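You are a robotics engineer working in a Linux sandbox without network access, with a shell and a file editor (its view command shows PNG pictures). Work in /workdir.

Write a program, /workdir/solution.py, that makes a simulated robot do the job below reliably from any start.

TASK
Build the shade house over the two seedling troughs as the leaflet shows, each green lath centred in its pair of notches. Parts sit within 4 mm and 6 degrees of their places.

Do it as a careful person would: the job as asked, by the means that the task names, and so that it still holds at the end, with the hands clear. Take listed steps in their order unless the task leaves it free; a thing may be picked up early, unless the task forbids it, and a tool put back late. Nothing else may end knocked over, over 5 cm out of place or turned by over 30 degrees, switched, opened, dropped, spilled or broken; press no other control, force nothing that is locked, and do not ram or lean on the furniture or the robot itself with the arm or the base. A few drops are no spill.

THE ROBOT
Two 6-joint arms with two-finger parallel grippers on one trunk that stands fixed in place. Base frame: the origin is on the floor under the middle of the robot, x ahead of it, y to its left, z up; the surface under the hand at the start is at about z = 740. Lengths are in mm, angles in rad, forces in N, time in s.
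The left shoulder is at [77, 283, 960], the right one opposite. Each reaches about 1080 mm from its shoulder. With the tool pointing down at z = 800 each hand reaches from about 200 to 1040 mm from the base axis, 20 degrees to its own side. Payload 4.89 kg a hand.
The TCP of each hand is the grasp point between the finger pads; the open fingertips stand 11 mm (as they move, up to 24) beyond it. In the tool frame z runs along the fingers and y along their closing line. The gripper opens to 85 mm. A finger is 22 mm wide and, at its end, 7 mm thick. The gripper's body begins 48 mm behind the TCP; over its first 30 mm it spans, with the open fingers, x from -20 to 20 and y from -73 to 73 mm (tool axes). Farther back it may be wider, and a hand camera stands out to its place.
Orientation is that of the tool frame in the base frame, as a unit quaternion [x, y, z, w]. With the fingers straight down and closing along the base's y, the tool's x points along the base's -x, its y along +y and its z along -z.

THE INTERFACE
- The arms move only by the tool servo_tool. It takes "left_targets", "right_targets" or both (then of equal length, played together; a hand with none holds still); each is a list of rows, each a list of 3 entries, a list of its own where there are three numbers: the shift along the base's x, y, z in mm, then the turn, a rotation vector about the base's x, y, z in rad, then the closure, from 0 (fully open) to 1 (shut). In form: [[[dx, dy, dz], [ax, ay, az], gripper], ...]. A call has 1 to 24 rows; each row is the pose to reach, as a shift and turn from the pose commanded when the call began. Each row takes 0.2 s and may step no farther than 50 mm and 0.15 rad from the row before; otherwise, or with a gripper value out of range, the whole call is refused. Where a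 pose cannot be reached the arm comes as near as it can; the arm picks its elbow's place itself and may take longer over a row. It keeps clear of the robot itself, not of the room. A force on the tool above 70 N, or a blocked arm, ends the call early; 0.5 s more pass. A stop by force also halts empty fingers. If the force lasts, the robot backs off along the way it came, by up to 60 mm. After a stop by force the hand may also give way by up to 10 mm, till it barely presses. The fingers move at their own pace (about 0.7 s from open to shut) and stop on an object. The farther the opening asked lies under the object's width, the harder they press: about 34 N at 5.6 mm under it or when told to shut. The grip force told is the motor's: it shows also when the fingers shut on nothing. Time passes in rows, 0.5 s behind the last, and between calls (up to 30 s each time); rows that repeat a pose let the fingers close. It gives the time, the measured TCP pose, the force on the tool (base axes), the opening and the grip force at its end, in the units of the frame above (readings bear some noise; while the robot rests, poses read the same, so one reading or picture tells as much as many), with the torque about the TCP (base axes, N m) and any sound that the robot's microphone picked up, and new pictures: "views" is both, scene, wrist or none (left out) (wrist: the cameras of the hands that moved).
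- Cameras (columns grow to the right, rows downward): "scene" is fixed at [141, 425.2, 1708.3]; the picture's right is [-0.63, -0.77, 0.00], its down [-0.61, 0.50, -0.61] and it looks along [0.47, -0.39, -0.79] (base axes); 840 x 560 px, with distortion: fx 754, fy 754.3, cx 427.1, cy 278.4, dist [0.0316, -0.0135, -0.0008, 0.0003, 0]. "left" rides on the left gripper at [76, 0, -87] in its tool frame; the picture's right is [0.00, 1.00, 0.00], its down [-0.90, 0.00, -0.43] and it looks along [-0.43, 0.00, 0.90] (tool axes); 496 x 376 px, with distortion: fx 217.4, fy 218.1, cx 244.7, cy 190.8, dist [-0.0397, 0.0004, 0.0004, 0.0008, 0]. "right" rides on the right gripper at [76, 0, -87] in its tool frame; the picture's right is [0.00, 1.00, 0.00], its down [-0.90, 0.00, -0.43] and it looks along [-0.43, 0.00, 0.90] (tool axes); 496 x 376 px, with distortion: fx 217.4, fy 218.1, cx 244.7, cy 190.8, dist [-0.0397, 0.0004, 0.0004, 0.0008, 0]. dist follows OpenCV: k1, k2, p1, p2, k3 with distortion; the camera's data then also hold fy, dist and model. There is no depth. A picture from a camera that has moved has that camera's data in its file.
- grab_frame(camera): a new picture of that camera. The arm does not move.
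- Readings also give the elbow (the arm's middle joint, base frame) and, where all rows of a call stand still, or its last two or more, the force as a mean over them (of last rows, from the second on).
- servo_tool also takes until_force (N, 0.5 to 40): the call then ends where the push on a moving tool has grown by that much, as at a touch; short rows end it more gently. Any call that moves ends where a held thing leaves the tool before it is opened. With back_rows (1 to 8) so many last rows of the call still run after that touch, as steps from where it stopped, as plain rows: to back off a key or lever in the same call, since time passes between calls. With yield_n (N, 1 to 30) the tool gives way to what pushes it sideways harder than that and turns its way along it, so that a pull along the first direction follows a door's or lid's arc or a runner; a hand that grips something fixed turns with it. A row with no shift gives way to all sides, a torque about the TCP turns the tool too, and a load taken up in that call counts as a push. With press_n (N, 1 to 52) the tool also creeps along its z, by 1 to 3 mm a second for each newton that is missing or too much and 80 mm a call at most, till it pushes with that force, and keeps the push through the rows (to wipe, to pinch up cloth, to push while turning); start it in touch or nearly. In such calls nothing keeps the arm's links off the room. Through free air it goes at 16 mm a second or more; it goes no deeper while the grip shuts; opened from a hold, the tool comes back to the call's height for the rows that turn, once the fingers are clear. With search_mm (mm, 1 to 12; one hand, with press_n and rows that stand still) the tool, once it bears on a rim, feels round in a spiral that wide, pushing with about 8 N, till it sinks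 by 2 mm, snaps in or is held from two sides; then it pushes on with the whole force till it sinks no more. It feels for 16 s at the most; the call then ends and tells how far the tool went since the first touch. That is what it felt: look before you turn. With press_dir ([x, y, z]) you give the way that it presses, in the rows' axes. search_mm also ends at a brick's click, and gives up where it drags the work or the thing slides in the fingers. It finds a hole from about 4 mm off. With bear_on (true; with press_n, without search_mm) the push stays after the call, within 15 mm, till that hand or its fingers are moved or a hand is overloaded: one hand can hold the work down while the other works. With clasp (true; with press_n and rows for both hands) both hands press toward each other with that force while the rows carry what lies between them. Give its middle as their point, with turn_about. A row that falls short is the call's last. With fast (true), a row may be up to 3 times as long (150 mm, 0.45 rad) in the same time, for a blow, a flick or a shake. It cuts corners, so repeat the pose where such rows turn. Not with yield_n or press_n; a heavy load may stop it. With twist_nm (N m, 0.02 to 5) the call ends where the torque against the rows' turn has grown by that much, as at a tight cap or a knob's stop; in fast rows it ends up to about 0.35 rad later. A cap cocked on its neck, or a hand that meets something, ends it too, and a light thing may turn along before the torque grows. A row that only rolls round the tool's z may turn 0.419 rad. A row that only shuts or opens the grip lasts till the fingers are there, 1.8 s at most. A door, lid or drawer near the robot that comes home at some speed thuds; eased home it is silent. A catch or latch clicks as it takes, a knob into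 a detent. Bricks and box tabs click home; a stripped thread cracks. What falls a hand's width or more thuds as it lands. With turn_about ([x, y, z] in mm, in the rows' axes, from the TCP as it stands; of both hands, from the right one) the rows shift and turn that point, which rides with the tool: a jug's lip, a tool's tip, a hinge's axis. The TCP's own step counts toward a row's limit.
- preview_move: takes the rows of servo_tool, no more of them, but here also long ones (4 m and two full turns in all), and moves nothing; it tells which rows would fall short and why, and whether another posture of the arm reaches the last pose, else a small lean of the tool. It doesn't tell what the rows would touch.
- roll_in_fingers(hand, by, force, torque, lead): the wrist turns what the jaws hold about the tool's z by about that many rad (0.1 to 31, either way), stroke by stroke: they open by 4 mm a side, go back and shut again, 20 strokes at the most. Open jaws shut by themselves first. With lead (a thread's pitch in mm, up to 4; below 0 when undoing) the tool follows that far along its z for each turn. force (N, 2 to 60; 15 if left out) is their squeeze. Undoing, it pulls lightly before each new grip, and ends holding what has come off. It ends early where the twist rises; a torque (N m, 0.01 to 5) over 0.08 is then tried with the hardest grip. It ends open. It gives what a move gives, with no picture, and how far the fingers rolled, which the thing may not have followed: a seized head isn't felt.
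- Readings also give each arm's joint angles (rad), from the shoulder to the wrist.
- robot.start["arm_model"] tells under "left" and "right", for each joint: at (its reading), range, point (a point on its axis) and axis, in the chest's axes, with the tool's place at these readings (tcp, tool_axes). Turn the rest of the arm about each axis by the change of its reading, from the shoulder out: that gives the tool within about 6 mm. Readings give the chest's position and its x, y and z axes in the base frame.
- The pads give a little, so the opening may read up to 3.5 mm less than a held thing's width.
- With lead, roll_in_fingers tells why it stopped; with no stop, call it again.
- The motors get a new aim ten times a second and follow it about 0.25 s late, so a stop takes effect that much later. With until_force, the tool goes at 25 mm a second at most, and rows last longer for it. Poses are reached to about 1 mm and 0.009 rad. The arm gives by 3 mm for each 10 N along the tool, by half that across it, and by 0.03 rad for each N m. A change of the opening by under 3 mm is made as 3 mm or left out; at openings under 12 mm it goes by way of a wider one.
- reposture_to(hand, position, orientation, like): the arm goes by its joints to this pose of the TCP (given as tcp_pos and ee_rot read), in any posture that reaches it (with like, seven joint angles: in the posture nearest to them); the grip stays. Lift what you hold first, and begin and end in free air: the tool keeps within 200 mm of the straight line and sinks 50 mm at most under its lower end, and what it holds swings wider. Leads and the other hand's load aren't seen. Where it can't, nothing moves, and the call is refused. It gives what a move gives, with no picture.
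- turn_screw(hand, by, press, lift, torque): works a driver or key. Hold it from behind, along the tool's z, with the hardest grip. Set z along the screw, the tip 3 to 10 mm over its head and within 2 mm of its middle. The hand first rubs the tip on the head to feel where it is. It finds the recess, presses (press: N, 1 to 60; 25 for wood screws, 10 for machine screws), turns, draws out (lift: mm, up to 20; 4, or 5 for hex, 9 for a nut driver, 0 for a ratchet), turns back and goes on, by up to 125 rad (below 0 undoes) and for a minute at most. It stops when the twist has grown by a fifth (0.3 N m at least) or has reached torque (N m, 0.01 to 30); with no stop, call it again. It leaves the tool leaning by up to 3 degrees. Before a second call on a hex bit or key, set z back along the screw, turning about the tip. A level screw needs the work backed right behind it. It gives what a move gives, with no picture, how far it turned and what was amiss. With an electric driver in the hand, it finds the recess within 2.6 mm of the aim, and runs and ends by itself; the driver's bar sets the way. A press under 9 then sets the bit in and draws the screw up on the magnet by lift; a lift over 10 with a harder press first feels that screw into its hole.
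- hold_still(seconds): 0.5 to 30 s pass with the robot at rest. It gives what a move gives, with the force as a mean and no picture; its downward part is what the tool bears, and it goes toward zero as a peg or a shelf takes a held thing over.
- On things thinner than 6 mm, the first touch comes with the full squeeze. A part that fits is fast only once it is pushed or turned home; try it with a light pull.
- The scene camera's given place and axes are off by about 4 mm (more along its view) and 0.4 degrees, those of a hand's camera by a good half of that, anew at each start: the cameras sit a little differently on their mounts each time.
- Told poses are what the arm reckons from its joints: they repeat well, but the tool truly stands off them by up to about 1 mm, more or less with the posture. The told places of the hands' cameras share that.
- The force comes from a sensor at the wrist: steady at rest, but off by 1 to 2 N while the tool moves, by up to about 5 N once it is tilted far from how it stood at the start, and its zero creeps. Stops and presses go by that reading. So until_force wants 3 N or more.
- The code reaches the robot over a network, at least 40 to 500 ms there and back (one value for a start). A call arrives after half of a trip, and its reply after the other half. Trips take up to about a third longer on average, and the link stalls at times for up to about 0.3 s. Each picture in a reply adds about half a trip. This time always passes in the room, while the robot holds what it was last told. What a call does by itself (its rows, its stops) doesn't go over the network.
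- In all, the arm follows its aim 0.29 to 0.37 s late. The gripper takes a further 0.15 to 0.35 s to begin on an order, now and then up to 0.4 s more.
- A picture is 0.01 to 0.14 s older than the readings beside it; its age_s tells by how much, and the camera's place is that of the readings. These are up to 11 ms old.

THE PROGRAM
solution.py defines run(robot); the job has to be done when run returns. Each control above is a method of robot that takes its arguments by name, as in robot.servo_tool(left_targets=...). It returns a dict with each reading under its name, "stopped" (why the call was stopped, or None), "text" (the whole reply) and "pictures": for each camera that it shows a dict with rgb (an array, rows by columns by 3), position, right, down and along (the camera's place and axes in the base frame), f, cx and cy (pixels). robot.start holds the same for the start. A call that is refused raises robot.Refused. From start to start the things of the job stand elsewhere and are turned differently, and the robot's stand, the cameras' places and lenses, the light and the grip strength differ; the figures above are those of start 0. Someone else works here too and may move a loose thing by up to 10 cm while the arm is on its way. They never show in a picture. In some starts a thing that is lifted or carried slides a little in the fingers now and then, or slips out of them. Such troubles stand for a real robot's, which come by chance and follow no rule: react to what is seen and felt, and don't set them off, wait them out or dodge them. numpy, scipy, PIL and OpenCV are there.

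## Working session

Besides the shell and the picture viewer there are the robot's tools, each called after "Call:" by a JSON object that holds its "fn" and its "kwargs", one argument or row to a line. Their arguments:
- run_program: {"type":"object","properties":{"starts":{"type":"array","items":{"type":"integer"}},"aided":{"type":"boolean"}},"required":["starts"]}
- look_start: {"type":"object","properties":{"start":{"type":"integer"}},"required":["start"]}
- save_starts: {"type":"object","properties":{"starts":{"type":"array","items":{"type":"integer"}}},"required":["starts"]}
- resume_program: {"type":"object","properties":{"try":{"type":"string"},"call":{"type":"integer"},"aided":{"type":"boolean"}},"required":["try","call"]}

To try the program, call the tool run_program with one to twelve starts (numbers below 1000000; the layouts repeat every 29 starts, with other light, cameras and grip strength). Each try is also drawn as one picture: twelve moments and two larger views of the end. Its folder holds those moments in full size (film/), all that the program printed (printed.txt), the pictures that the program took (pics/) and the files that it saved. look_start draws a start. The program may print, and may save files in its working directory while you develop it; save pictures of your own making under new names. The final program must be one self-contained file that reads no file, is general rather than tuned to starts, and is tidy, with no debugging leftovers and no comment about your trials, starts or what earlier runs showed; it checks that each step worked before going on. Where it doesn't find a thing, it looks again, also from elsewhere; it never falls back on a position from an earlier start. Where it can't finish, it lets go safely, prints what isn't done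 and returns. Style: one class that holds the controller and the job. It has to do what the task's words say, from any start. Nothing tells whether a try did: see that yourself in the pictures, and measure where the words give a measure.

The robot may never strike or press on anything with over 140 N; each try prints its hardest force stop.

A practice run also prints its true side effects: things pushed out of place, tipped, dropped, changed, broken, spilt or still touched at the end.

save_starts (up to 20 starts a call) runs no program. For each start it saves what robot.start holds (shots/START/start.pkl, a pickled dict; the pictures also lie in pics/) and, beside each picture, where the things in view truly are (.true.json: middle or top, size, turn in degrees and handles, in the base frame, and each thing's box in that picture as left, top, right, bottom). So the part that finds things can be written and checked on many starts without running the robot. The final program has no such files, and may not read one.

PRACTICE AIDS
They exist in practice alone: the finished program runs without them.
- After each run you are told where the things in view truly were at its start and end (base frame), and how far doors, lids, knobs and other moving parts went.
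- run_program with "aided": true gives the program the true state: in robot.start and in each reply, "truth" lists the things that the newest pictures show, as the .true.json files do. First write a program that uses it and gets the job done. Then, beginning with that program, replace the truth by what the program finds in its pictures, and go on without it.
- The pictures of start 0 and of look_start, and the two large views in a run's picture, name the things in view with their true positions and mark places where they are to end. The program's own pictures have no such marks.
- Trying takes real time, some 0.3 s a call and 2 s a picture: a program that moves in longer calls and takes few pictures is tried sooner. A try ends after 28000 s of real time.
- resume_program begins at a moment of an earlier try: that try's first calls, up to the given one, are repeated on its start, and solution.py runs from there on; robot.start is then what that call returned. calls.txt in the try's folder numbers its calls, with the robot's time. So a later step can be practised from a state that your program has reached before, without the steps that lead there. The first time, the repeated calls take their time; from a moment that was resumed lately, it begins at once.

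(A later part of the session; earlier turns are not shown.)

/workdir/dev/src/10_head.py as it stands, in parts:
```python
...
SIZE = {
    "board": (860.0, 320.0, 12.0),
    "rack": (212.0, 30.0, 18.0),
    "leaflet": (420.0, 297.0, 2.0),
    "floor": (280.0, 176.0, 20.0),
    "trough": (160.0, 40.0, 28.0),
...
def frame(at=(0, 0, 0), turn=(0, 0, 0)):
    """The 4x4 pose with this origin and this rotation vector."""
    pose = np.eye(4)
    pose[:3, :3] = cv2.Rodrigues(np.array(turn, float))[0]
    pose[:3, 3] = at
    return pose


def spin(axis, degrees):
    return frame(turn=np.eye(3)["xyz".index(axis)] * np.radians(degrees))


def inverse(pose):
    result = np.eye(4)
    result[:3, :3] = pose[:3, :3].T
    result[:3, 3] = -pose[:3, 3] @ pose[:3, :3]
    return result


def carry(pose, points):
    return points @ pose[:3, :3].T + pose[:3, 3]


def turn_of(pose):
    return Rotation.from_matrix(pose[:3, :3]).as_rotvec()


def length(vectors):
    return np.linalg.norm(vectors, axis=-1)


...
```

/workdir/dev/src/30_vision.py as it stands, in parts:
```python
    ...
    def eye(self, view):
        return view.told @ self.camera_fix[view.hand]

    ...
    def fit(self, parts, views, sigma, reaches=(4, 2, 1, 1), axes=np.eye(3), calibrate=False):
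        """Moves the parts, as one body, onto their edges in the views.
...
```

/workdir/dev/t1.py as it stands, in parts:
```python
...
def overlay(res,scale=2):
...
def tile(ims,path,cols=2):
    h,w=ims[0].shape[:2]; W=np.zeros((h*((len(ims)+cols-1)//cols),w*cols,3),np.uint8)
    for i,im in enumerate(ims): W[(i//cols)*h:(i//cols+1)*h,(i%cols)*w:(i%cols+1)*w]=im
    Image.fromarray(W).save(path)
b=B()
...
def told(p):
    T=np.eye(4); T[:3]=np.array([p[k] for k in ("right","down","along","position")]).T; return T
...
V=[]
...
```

View /workdir/v/a.png

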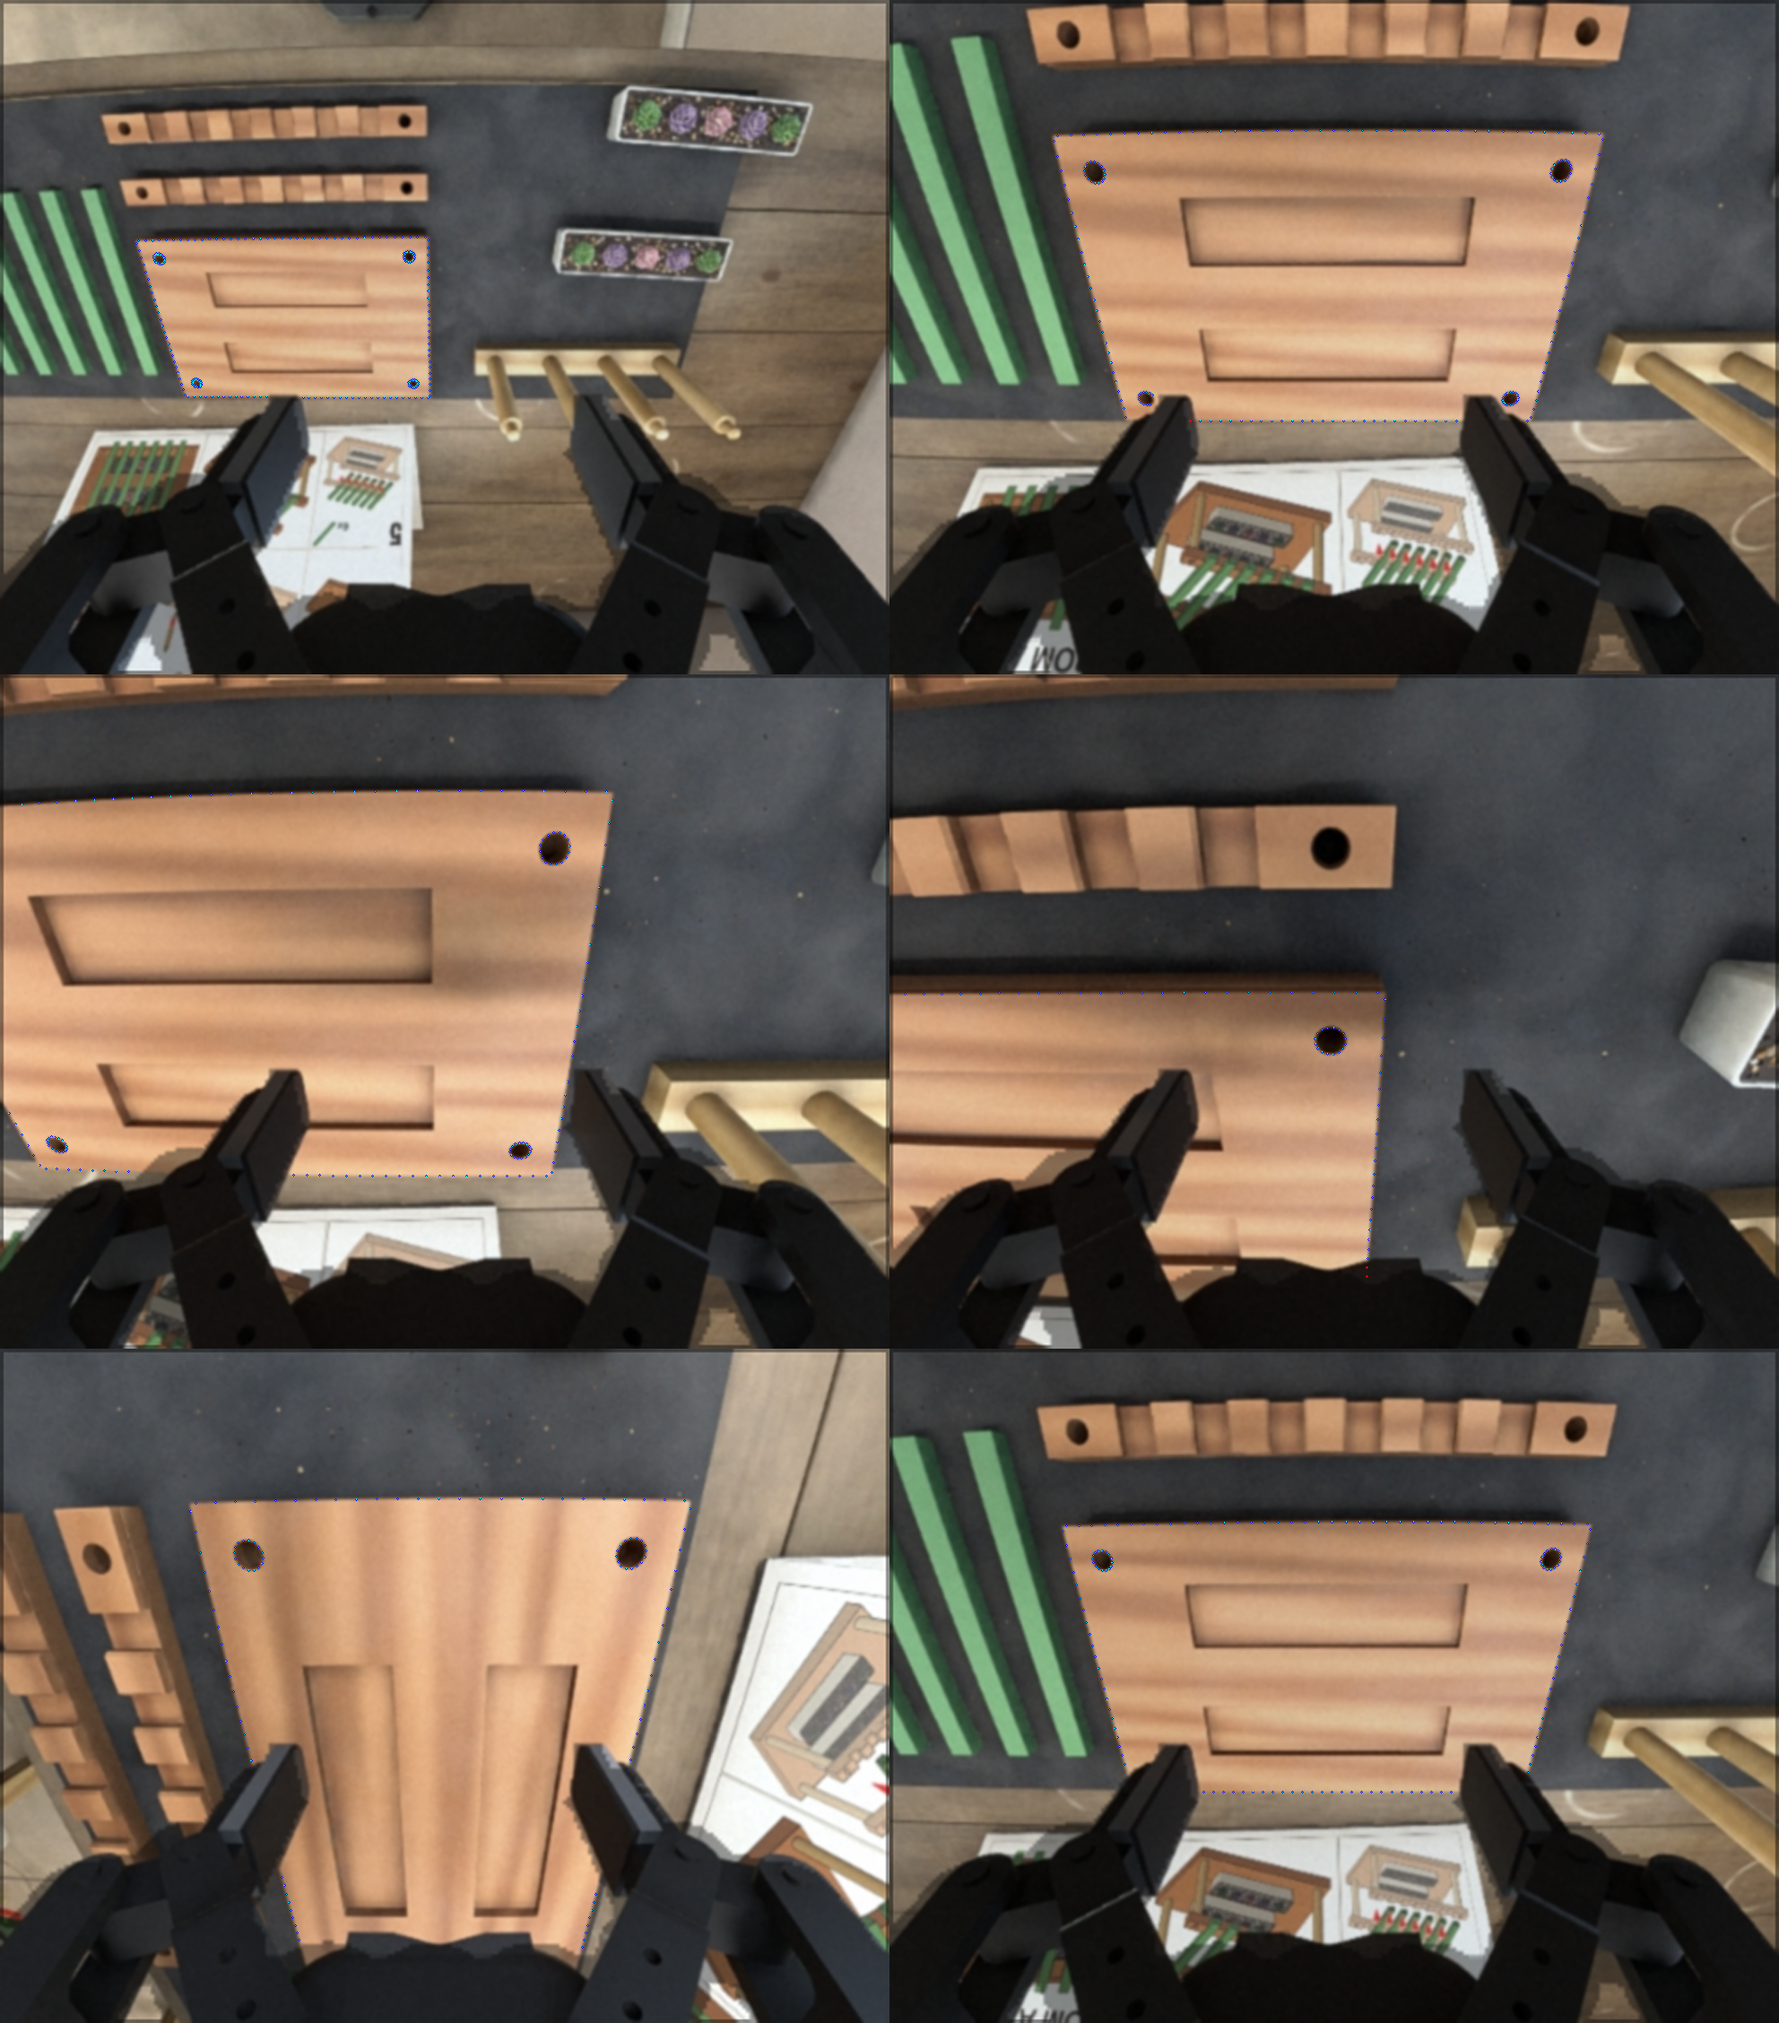

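```bash
cd /workdir; cat > dev/t2.py <<'EOF'
import sys; sys.path.insert(0,'dev')
from t1 import *
floor=Record(kind='floor',pose=frame((680,-2,762))@spin('z',-90))
for h,tags in (('left',('cal','floor','floor90','a')),):
    b.fit([floor],[v for v in V if v.hand==h and v.tag in tags],(10,10,10,.01,.01,3),reaches=(6,4,2,1,1),calibrate=True)
def P(kind,at,yaw,pre=np.eye(4)): return Record(kind=kind,pose=frame(at)@spin('z',yaw)@pre)
parts=[floor,P('trough',(495,376,766),87),P('trough',(607,340,766),87),P('beam',(549,-2,761),-90),P('beam',(496,-2,761),-90)]
parts+=[P('post',(725,y,825),0,spin('y',-90)) for y in (208,268,328,388)]+[P('lath',(645,y,757.5),0) for y in (-182,-226)]
parts+=[P('rack',(725,298,761),90),P('board',(625,-2,746),90),P('leaflet',(929-96.5+67,-90-1,740+132.5),-88,spin('x',63.2))]
b.parts=parts
L=[v for v in V[:18] if v.hand=='left']
ims=[]
for p in parts[1:]:
    r=b.fit([p],L,(5,5,5,5,5,5),reaches=(8,4,2,1,1))
    print(p.kind,round(r.share,2),int(r.count),p.pose[:3,3],p.pose[:3,0].round(3).tolist(),p.pose[:3,2].round(3).tolist(),r.doubt)
    if p.kind in('rack','trough','post','leaflet','board'):
        pts=np.vstack([np.c_[carry(inverse(p.pose),t.point),t.offset/length(t.gradient),t.found] for v,t in r.traces]); pts=pts[pts[:,4]>.5]
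        x,y,z=np.array(SIZE[p.kind])/2
        print('    mm off: ends',np.median(pts[abs(pts[:,0])>x-1.5,3]).round(2),'sides',np.median(pts[abs(pts[:,1])>y-1.5,3]).round(2))
    for v in L:
        q=Record(kind=p.kind,pose=p.pose.copy()); b.parts=[o for o in parts if o is not p]
        r=b.fit([q],[v],(3,3,.3,.3,.3,3) if p.kind!='post' else (3,3,.3,2,2,.1)); b.parts=parts
        if r.count>25 and p.kind in ('trough','post') and p is parts[1] or p is parts[6] and r.count>15: print('      ',v.tag,round(r.share,2),int(r.count),q.pose[:3,3]-p.pose[:3,3],np.degrees(turn_of(q.pose@inverse(p.pose))))
b.parts=[floor]
for v in V:
    if v.tag=='post' and v.hand=='left':
        q=Record(kind='post',pose=v.told@inverse(b.mount['left'])@frame((0,0,43.2))@spin('y',90))
        T=v.told@inverse(b.mount['left'])
        r=b.fit([q],[v],(3,.5,3,.3,3,.3),axes=T[:3,:3],reaches=(3,2,1,1))
        G=inverse(T)@q.pose
        print('held',round(r.share,2),int(r.count),G[:3,3],'tip',carry(G,np.array([-69,0,0])),r.doubt)
        if r.count>20: ims+=[o[480:1100:,560:920] for o in overlay(r,3)]
tile(ims[:5],'v/a.png',5)
EOF
python3 dev/t2.py
```

```text
trough 0.98 369 [495.08 375.87 767.7 ] [0.047, 0.999, -0.0] [-0.007, 0.0, 1.0] [0.06 0.1  0.07 0.   0.   0.  ]
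    mm off: ends 0.02 sides 0.04
       a 1.0 76 [-0.52 -0.44  0.03] [0.14 0.   0.05]
       trough 1.0 74 [ 0.05 -0.23  0.1 ] [0.   0.07 0.02]
       trough 1.0 73 [ 0.02  0.03 -0.01] [-0.02  0.01 -0.02]
       trough90 1.0 76 [0.02 0.26 0.15] [-0.06  0.01 -0.02]
       troughside 0.91 69 [ 0.05  0.05 -0.04] [ 0.04 -0.03  0.09]
trough 0.93 576 [606.92 339.8  767.81] [0.043, 0.999, 0.001] [-0.005, -0.001, 1.0] [0.06 0.07 0.07 0.   0.   0.  ]
    mm off: ends -0.0 sides 0.03
beam 0.76 981 [549.1   -2.07 761.17] [0.001, -1.0, 0.001] [-0.007, 0.001, 1.0] [0.05 0.04 0.04 0.   0.   0.  ]
beam 0.72 610 [496.18  -1.93 760.99] [0.002, -1.0, 0.001] [-0.007, 0.001, 1.0] [0.06 0.06 0.06 0.   0.   0.  ]
post 0.9 167 [724.64 208.06 825.31] [-0.001, 0.003, 1.0] [-1.0, 0.001, -0.001] [0.13 0.1  0.2  0.   0.   0.08]
    mm off: ends -0.15 sides -0.18
post 0.87 203 [724.64 268.06 825.48] [-0.001, 0.002, 1.0] [-1.0, 0.004, -0.001] [0.15 0.09 0.19 0.   0.   0.08]
    mm off: ends 0.04 sides -0.26
       post 0.91 54 [ 0.17 -0.12 -0.01] [ 0.1  -0.03  0.  ]
       post 0.95 54 [ 0.1   0.15 -0.03] [-0.   -0.24 -0.  ]
       postside 0.74 17 [ 0.32  0.13 -0.03] [-0.16 -0.3  -0.  ]
       postside 0.74 15 [-0.12 -0.3  -0.02] [0.27 0.23 0.  ]
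post 0.85 202 [724.65 327.96 825.48] [-0.005, -0.001, 1.0] [-1.0, 0.006, -0.005] [0.22 0.11 0.26 0.   0.   0.08]
    mm off: ends -0.09 sides -0.12
post 0.9 172 [724.16 387.57 826.06] [-0.004, -0.006, 1.0] [-1.0, -0.002, -0.004] [0.28 0.24 0.47 0.   0.   0.08]
    mm off: ends -0.03 sides 0.02
lath 0.99 229 [ 645.54 -182.14  757.65] [1.0, -0.001, -0.001] [0.001, -0.002, 1.0] [0.21 0.18 0.17 0.01 0.   0.  ]
lath 0.99 212 [ 645.4  -226.08  757.68] [1.0, -0.004, -0.004] [0.004, 0.002, 1.0] [0.29 0.29 0.27 0.01 0.01 0.01]
rack 0.9 212 [724.75 293.78 761.19] [0.001, 1.0, -0.003] [-0.012, 0.003, 1.0] [0.16 0.17 0.17 0.   0.01 0.  ]
    mm off: ends 0.0 sides 0.05
board 0.72 419 [626.32  -2.82 743.68] [-0.003, 1.0, 0.003] [0.005, -0.003, 1.0] [0.07 0.12 0.16 0.   0.   0.  ]
    mm off: ends 0.07 sides -0.03
leaflet 0.94 66 [906.96 -90.63 874.08] [0.038, -0.999, 0.002] [-0.866, -0.031, 0.498] [0.54 0.36 0.4  0.   0.01 0.  ]
    mm off: ends -0.0 sides -0.05
held 0.2 10 [-0.79 -0.02 42.8 ] tip [ -1.22  -0.01 111.79] [1.22 0.41 1.8  0.   0.01 0.01]
held 0.13 7 [ 0.09 -0.07 43.23] tip [  0.41  -0.05 112.23] [1.62 0.41 2.27 0.   0.02 0.01]
held 0.32 19 [ 2.02  0.12 44.28] tip [  4.84   0.17 113.22] [1.25 0.21 1.96 0.   0.01 0.01]
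held 0.79 48 [-0.09  0.38 44.05] tip [  0.3    0.26 113.05] [0.46 0.11 0.65 0.   0.01 0.01]
held 0.79 34 [-0.58 -0.03 44.9 ] tip [  0.11   0.31 113.9 ] [0.55 0.14 0.8  0.   0.01 0.01]
held 0.73 31 [-0.68 -0.11 44.92] tip [ -0.11   0.1  113.91] [0.58 0.16 0.86 0.   0.01 0.01]
held 0.79 34 [-1.01 -0.11 45.21] tip [ -0.46   0.08 114.21] [0.6  0.14 0.86 0.   0.01 0.01]
held 0.7 30 [-0.77 -0.13 44.93] tip [ -0.25  -0.01 113.93] [0.56 0.15 0.79 0.   0.01 0.01]
held 0.67 30 [-0.54 -0.17 44.87] tip [  0.39  -0.13 113.86] [0.54 0.15 0.77 0.   0.01 0.01]
held 0.53 22 [-0.32 -0.22 43.87] tip [ -0.55  -0.27 112.87] [0.88 0.16 1.26 0.   0.01 0.01]
held 0.28 17 [ 1.17 -0.32 43.41] tip [  2.18  -0.34 112.41] [0.84 0.24 1.27 0.   0.01 0.01]
```

View /workdir/v/a.png

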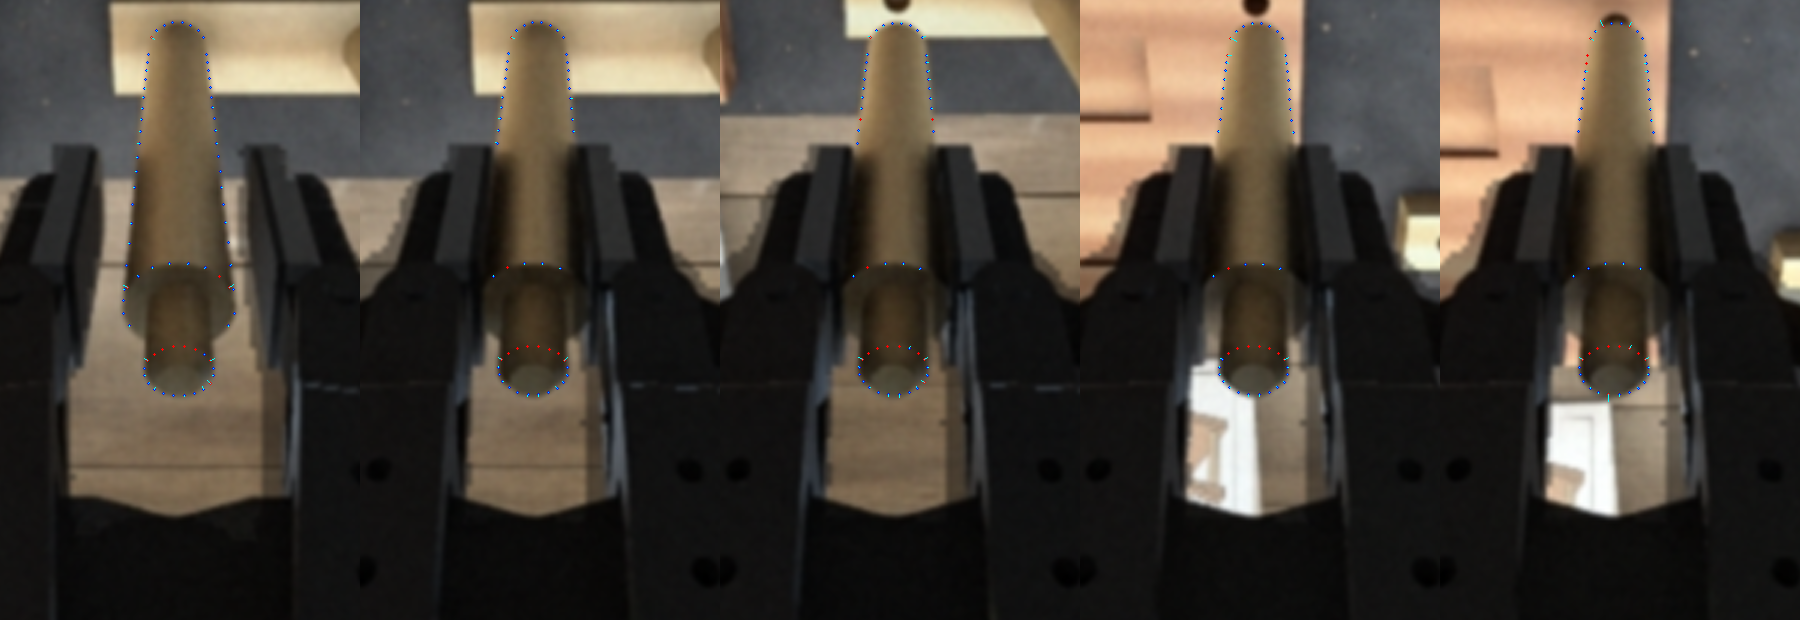

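```bash
cd /workdir; ls; ls dev dev/src runs; cat dev/src/10_head.py
```

```text
dev
pics
runs
shots
solution.py
start0
v
dev:
base0.py
m1.py
m2.py
m3.py
sheet.py
src
t1.py
t2.py
vis0.py

dev/src:
10_head.py
30_vision.py

runs:
002_start1
004_start0
005_start0
"""Builds the shade house: troughs, posts, beams and laths, in the leaflet's order.

Lengths are in mm. A part's frame has its origin in the part's middle, x along its
length and z out of its upper face.
"""
import itertools
from types import SimpleNamespace as Record

import cv2
import numpy as np
from scipy import fft
from scipy.spatial.transform import Rotation

HANDS = ("left", "right")
TABLE_Z = 740.0
SIZE = {
    "board": (860.0, 320.0, 12.0),
    "rack": (212.0, 30.0, 18.0),
    "leaflet": (420.0, 297.0, 2.0),
    "floor": (280.0, 176.0, 20.0),
    "trough": (160.0, 40.0, 28.0),
    "post": (138.0, 18.0, 18.0),
    "beam": (280.0, 22.0, 18.0),
    "lath": (200.0, 16.0, 11.0),
}
HOLE_X, HOLE_Y, RECESS_Y = 122.0, 70.0, 38.0
RECESS_DEPTH, NOTCH_DEPTH, TENON, PLANT_HEIGHT = 6.0, 6.0, 14.0, 12.0
NOTCHES = (-90.0, -54.0, -18.0, 18.0, 54.0, 90.0)
UP = np.array([0.0, 0.0, 1.0])
TOOL_DOWN = np.diag([-1.0, 1.0, -1.0, 1.0])


def frame(at=(0, 0, 0), turn=(0, 0, 0)):
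    """The 4x4 pose with this origin and this rotation vector."""
    pose = np.eye(4)
    pose[:3, :3] = cv2.Rodrigues(np.array(turn, float))[0]
    pose[:3, 3] = at
    return pose


def spin(axis, degrees):
    return frame(turn=np.eye(3)["xyz".index(axis)] * np.radians(degrees))


def inverse(pose):
    result = np.eye(4)
    result[:3, :3] = pose[:3, :3].T
    result[:3, 3] = -pose[:3, 3] @ pose[:3, :3]
    return result


def carry(pose, points):
    return points @ pose[:3, :3].T + pose[:3, 3]


def turn_of(pose):
    return Rotation.from_matrix(pose[:3, :3]).as_rotvec()


def length(vectors):
    return np.linalg.norm(vectors, axis=-1)


def unit(vectors):
    return vectors / np.maximum(length(vectors), 1e-9)[..., None]


def raised(pose, height):
    return frame((0, 0, height)) @ pose


def rectangle(x0, x1, y0, y1):
    return [(x0, y0), (x1, y0), (x1, y1), (x0, y1)]


def circle(x, radius, sides=16):
    """Corners, anticlockwise, of a polygon whose sides touch the circle."""
    angles = np.arange(sides) * 2 * np.pi / sides
    return np.add(x, np.c_[np.cos(angles), np.sin(angles)] * radius / np.cos(np.pi / sides))


class ShadeHouseBuilder:
```

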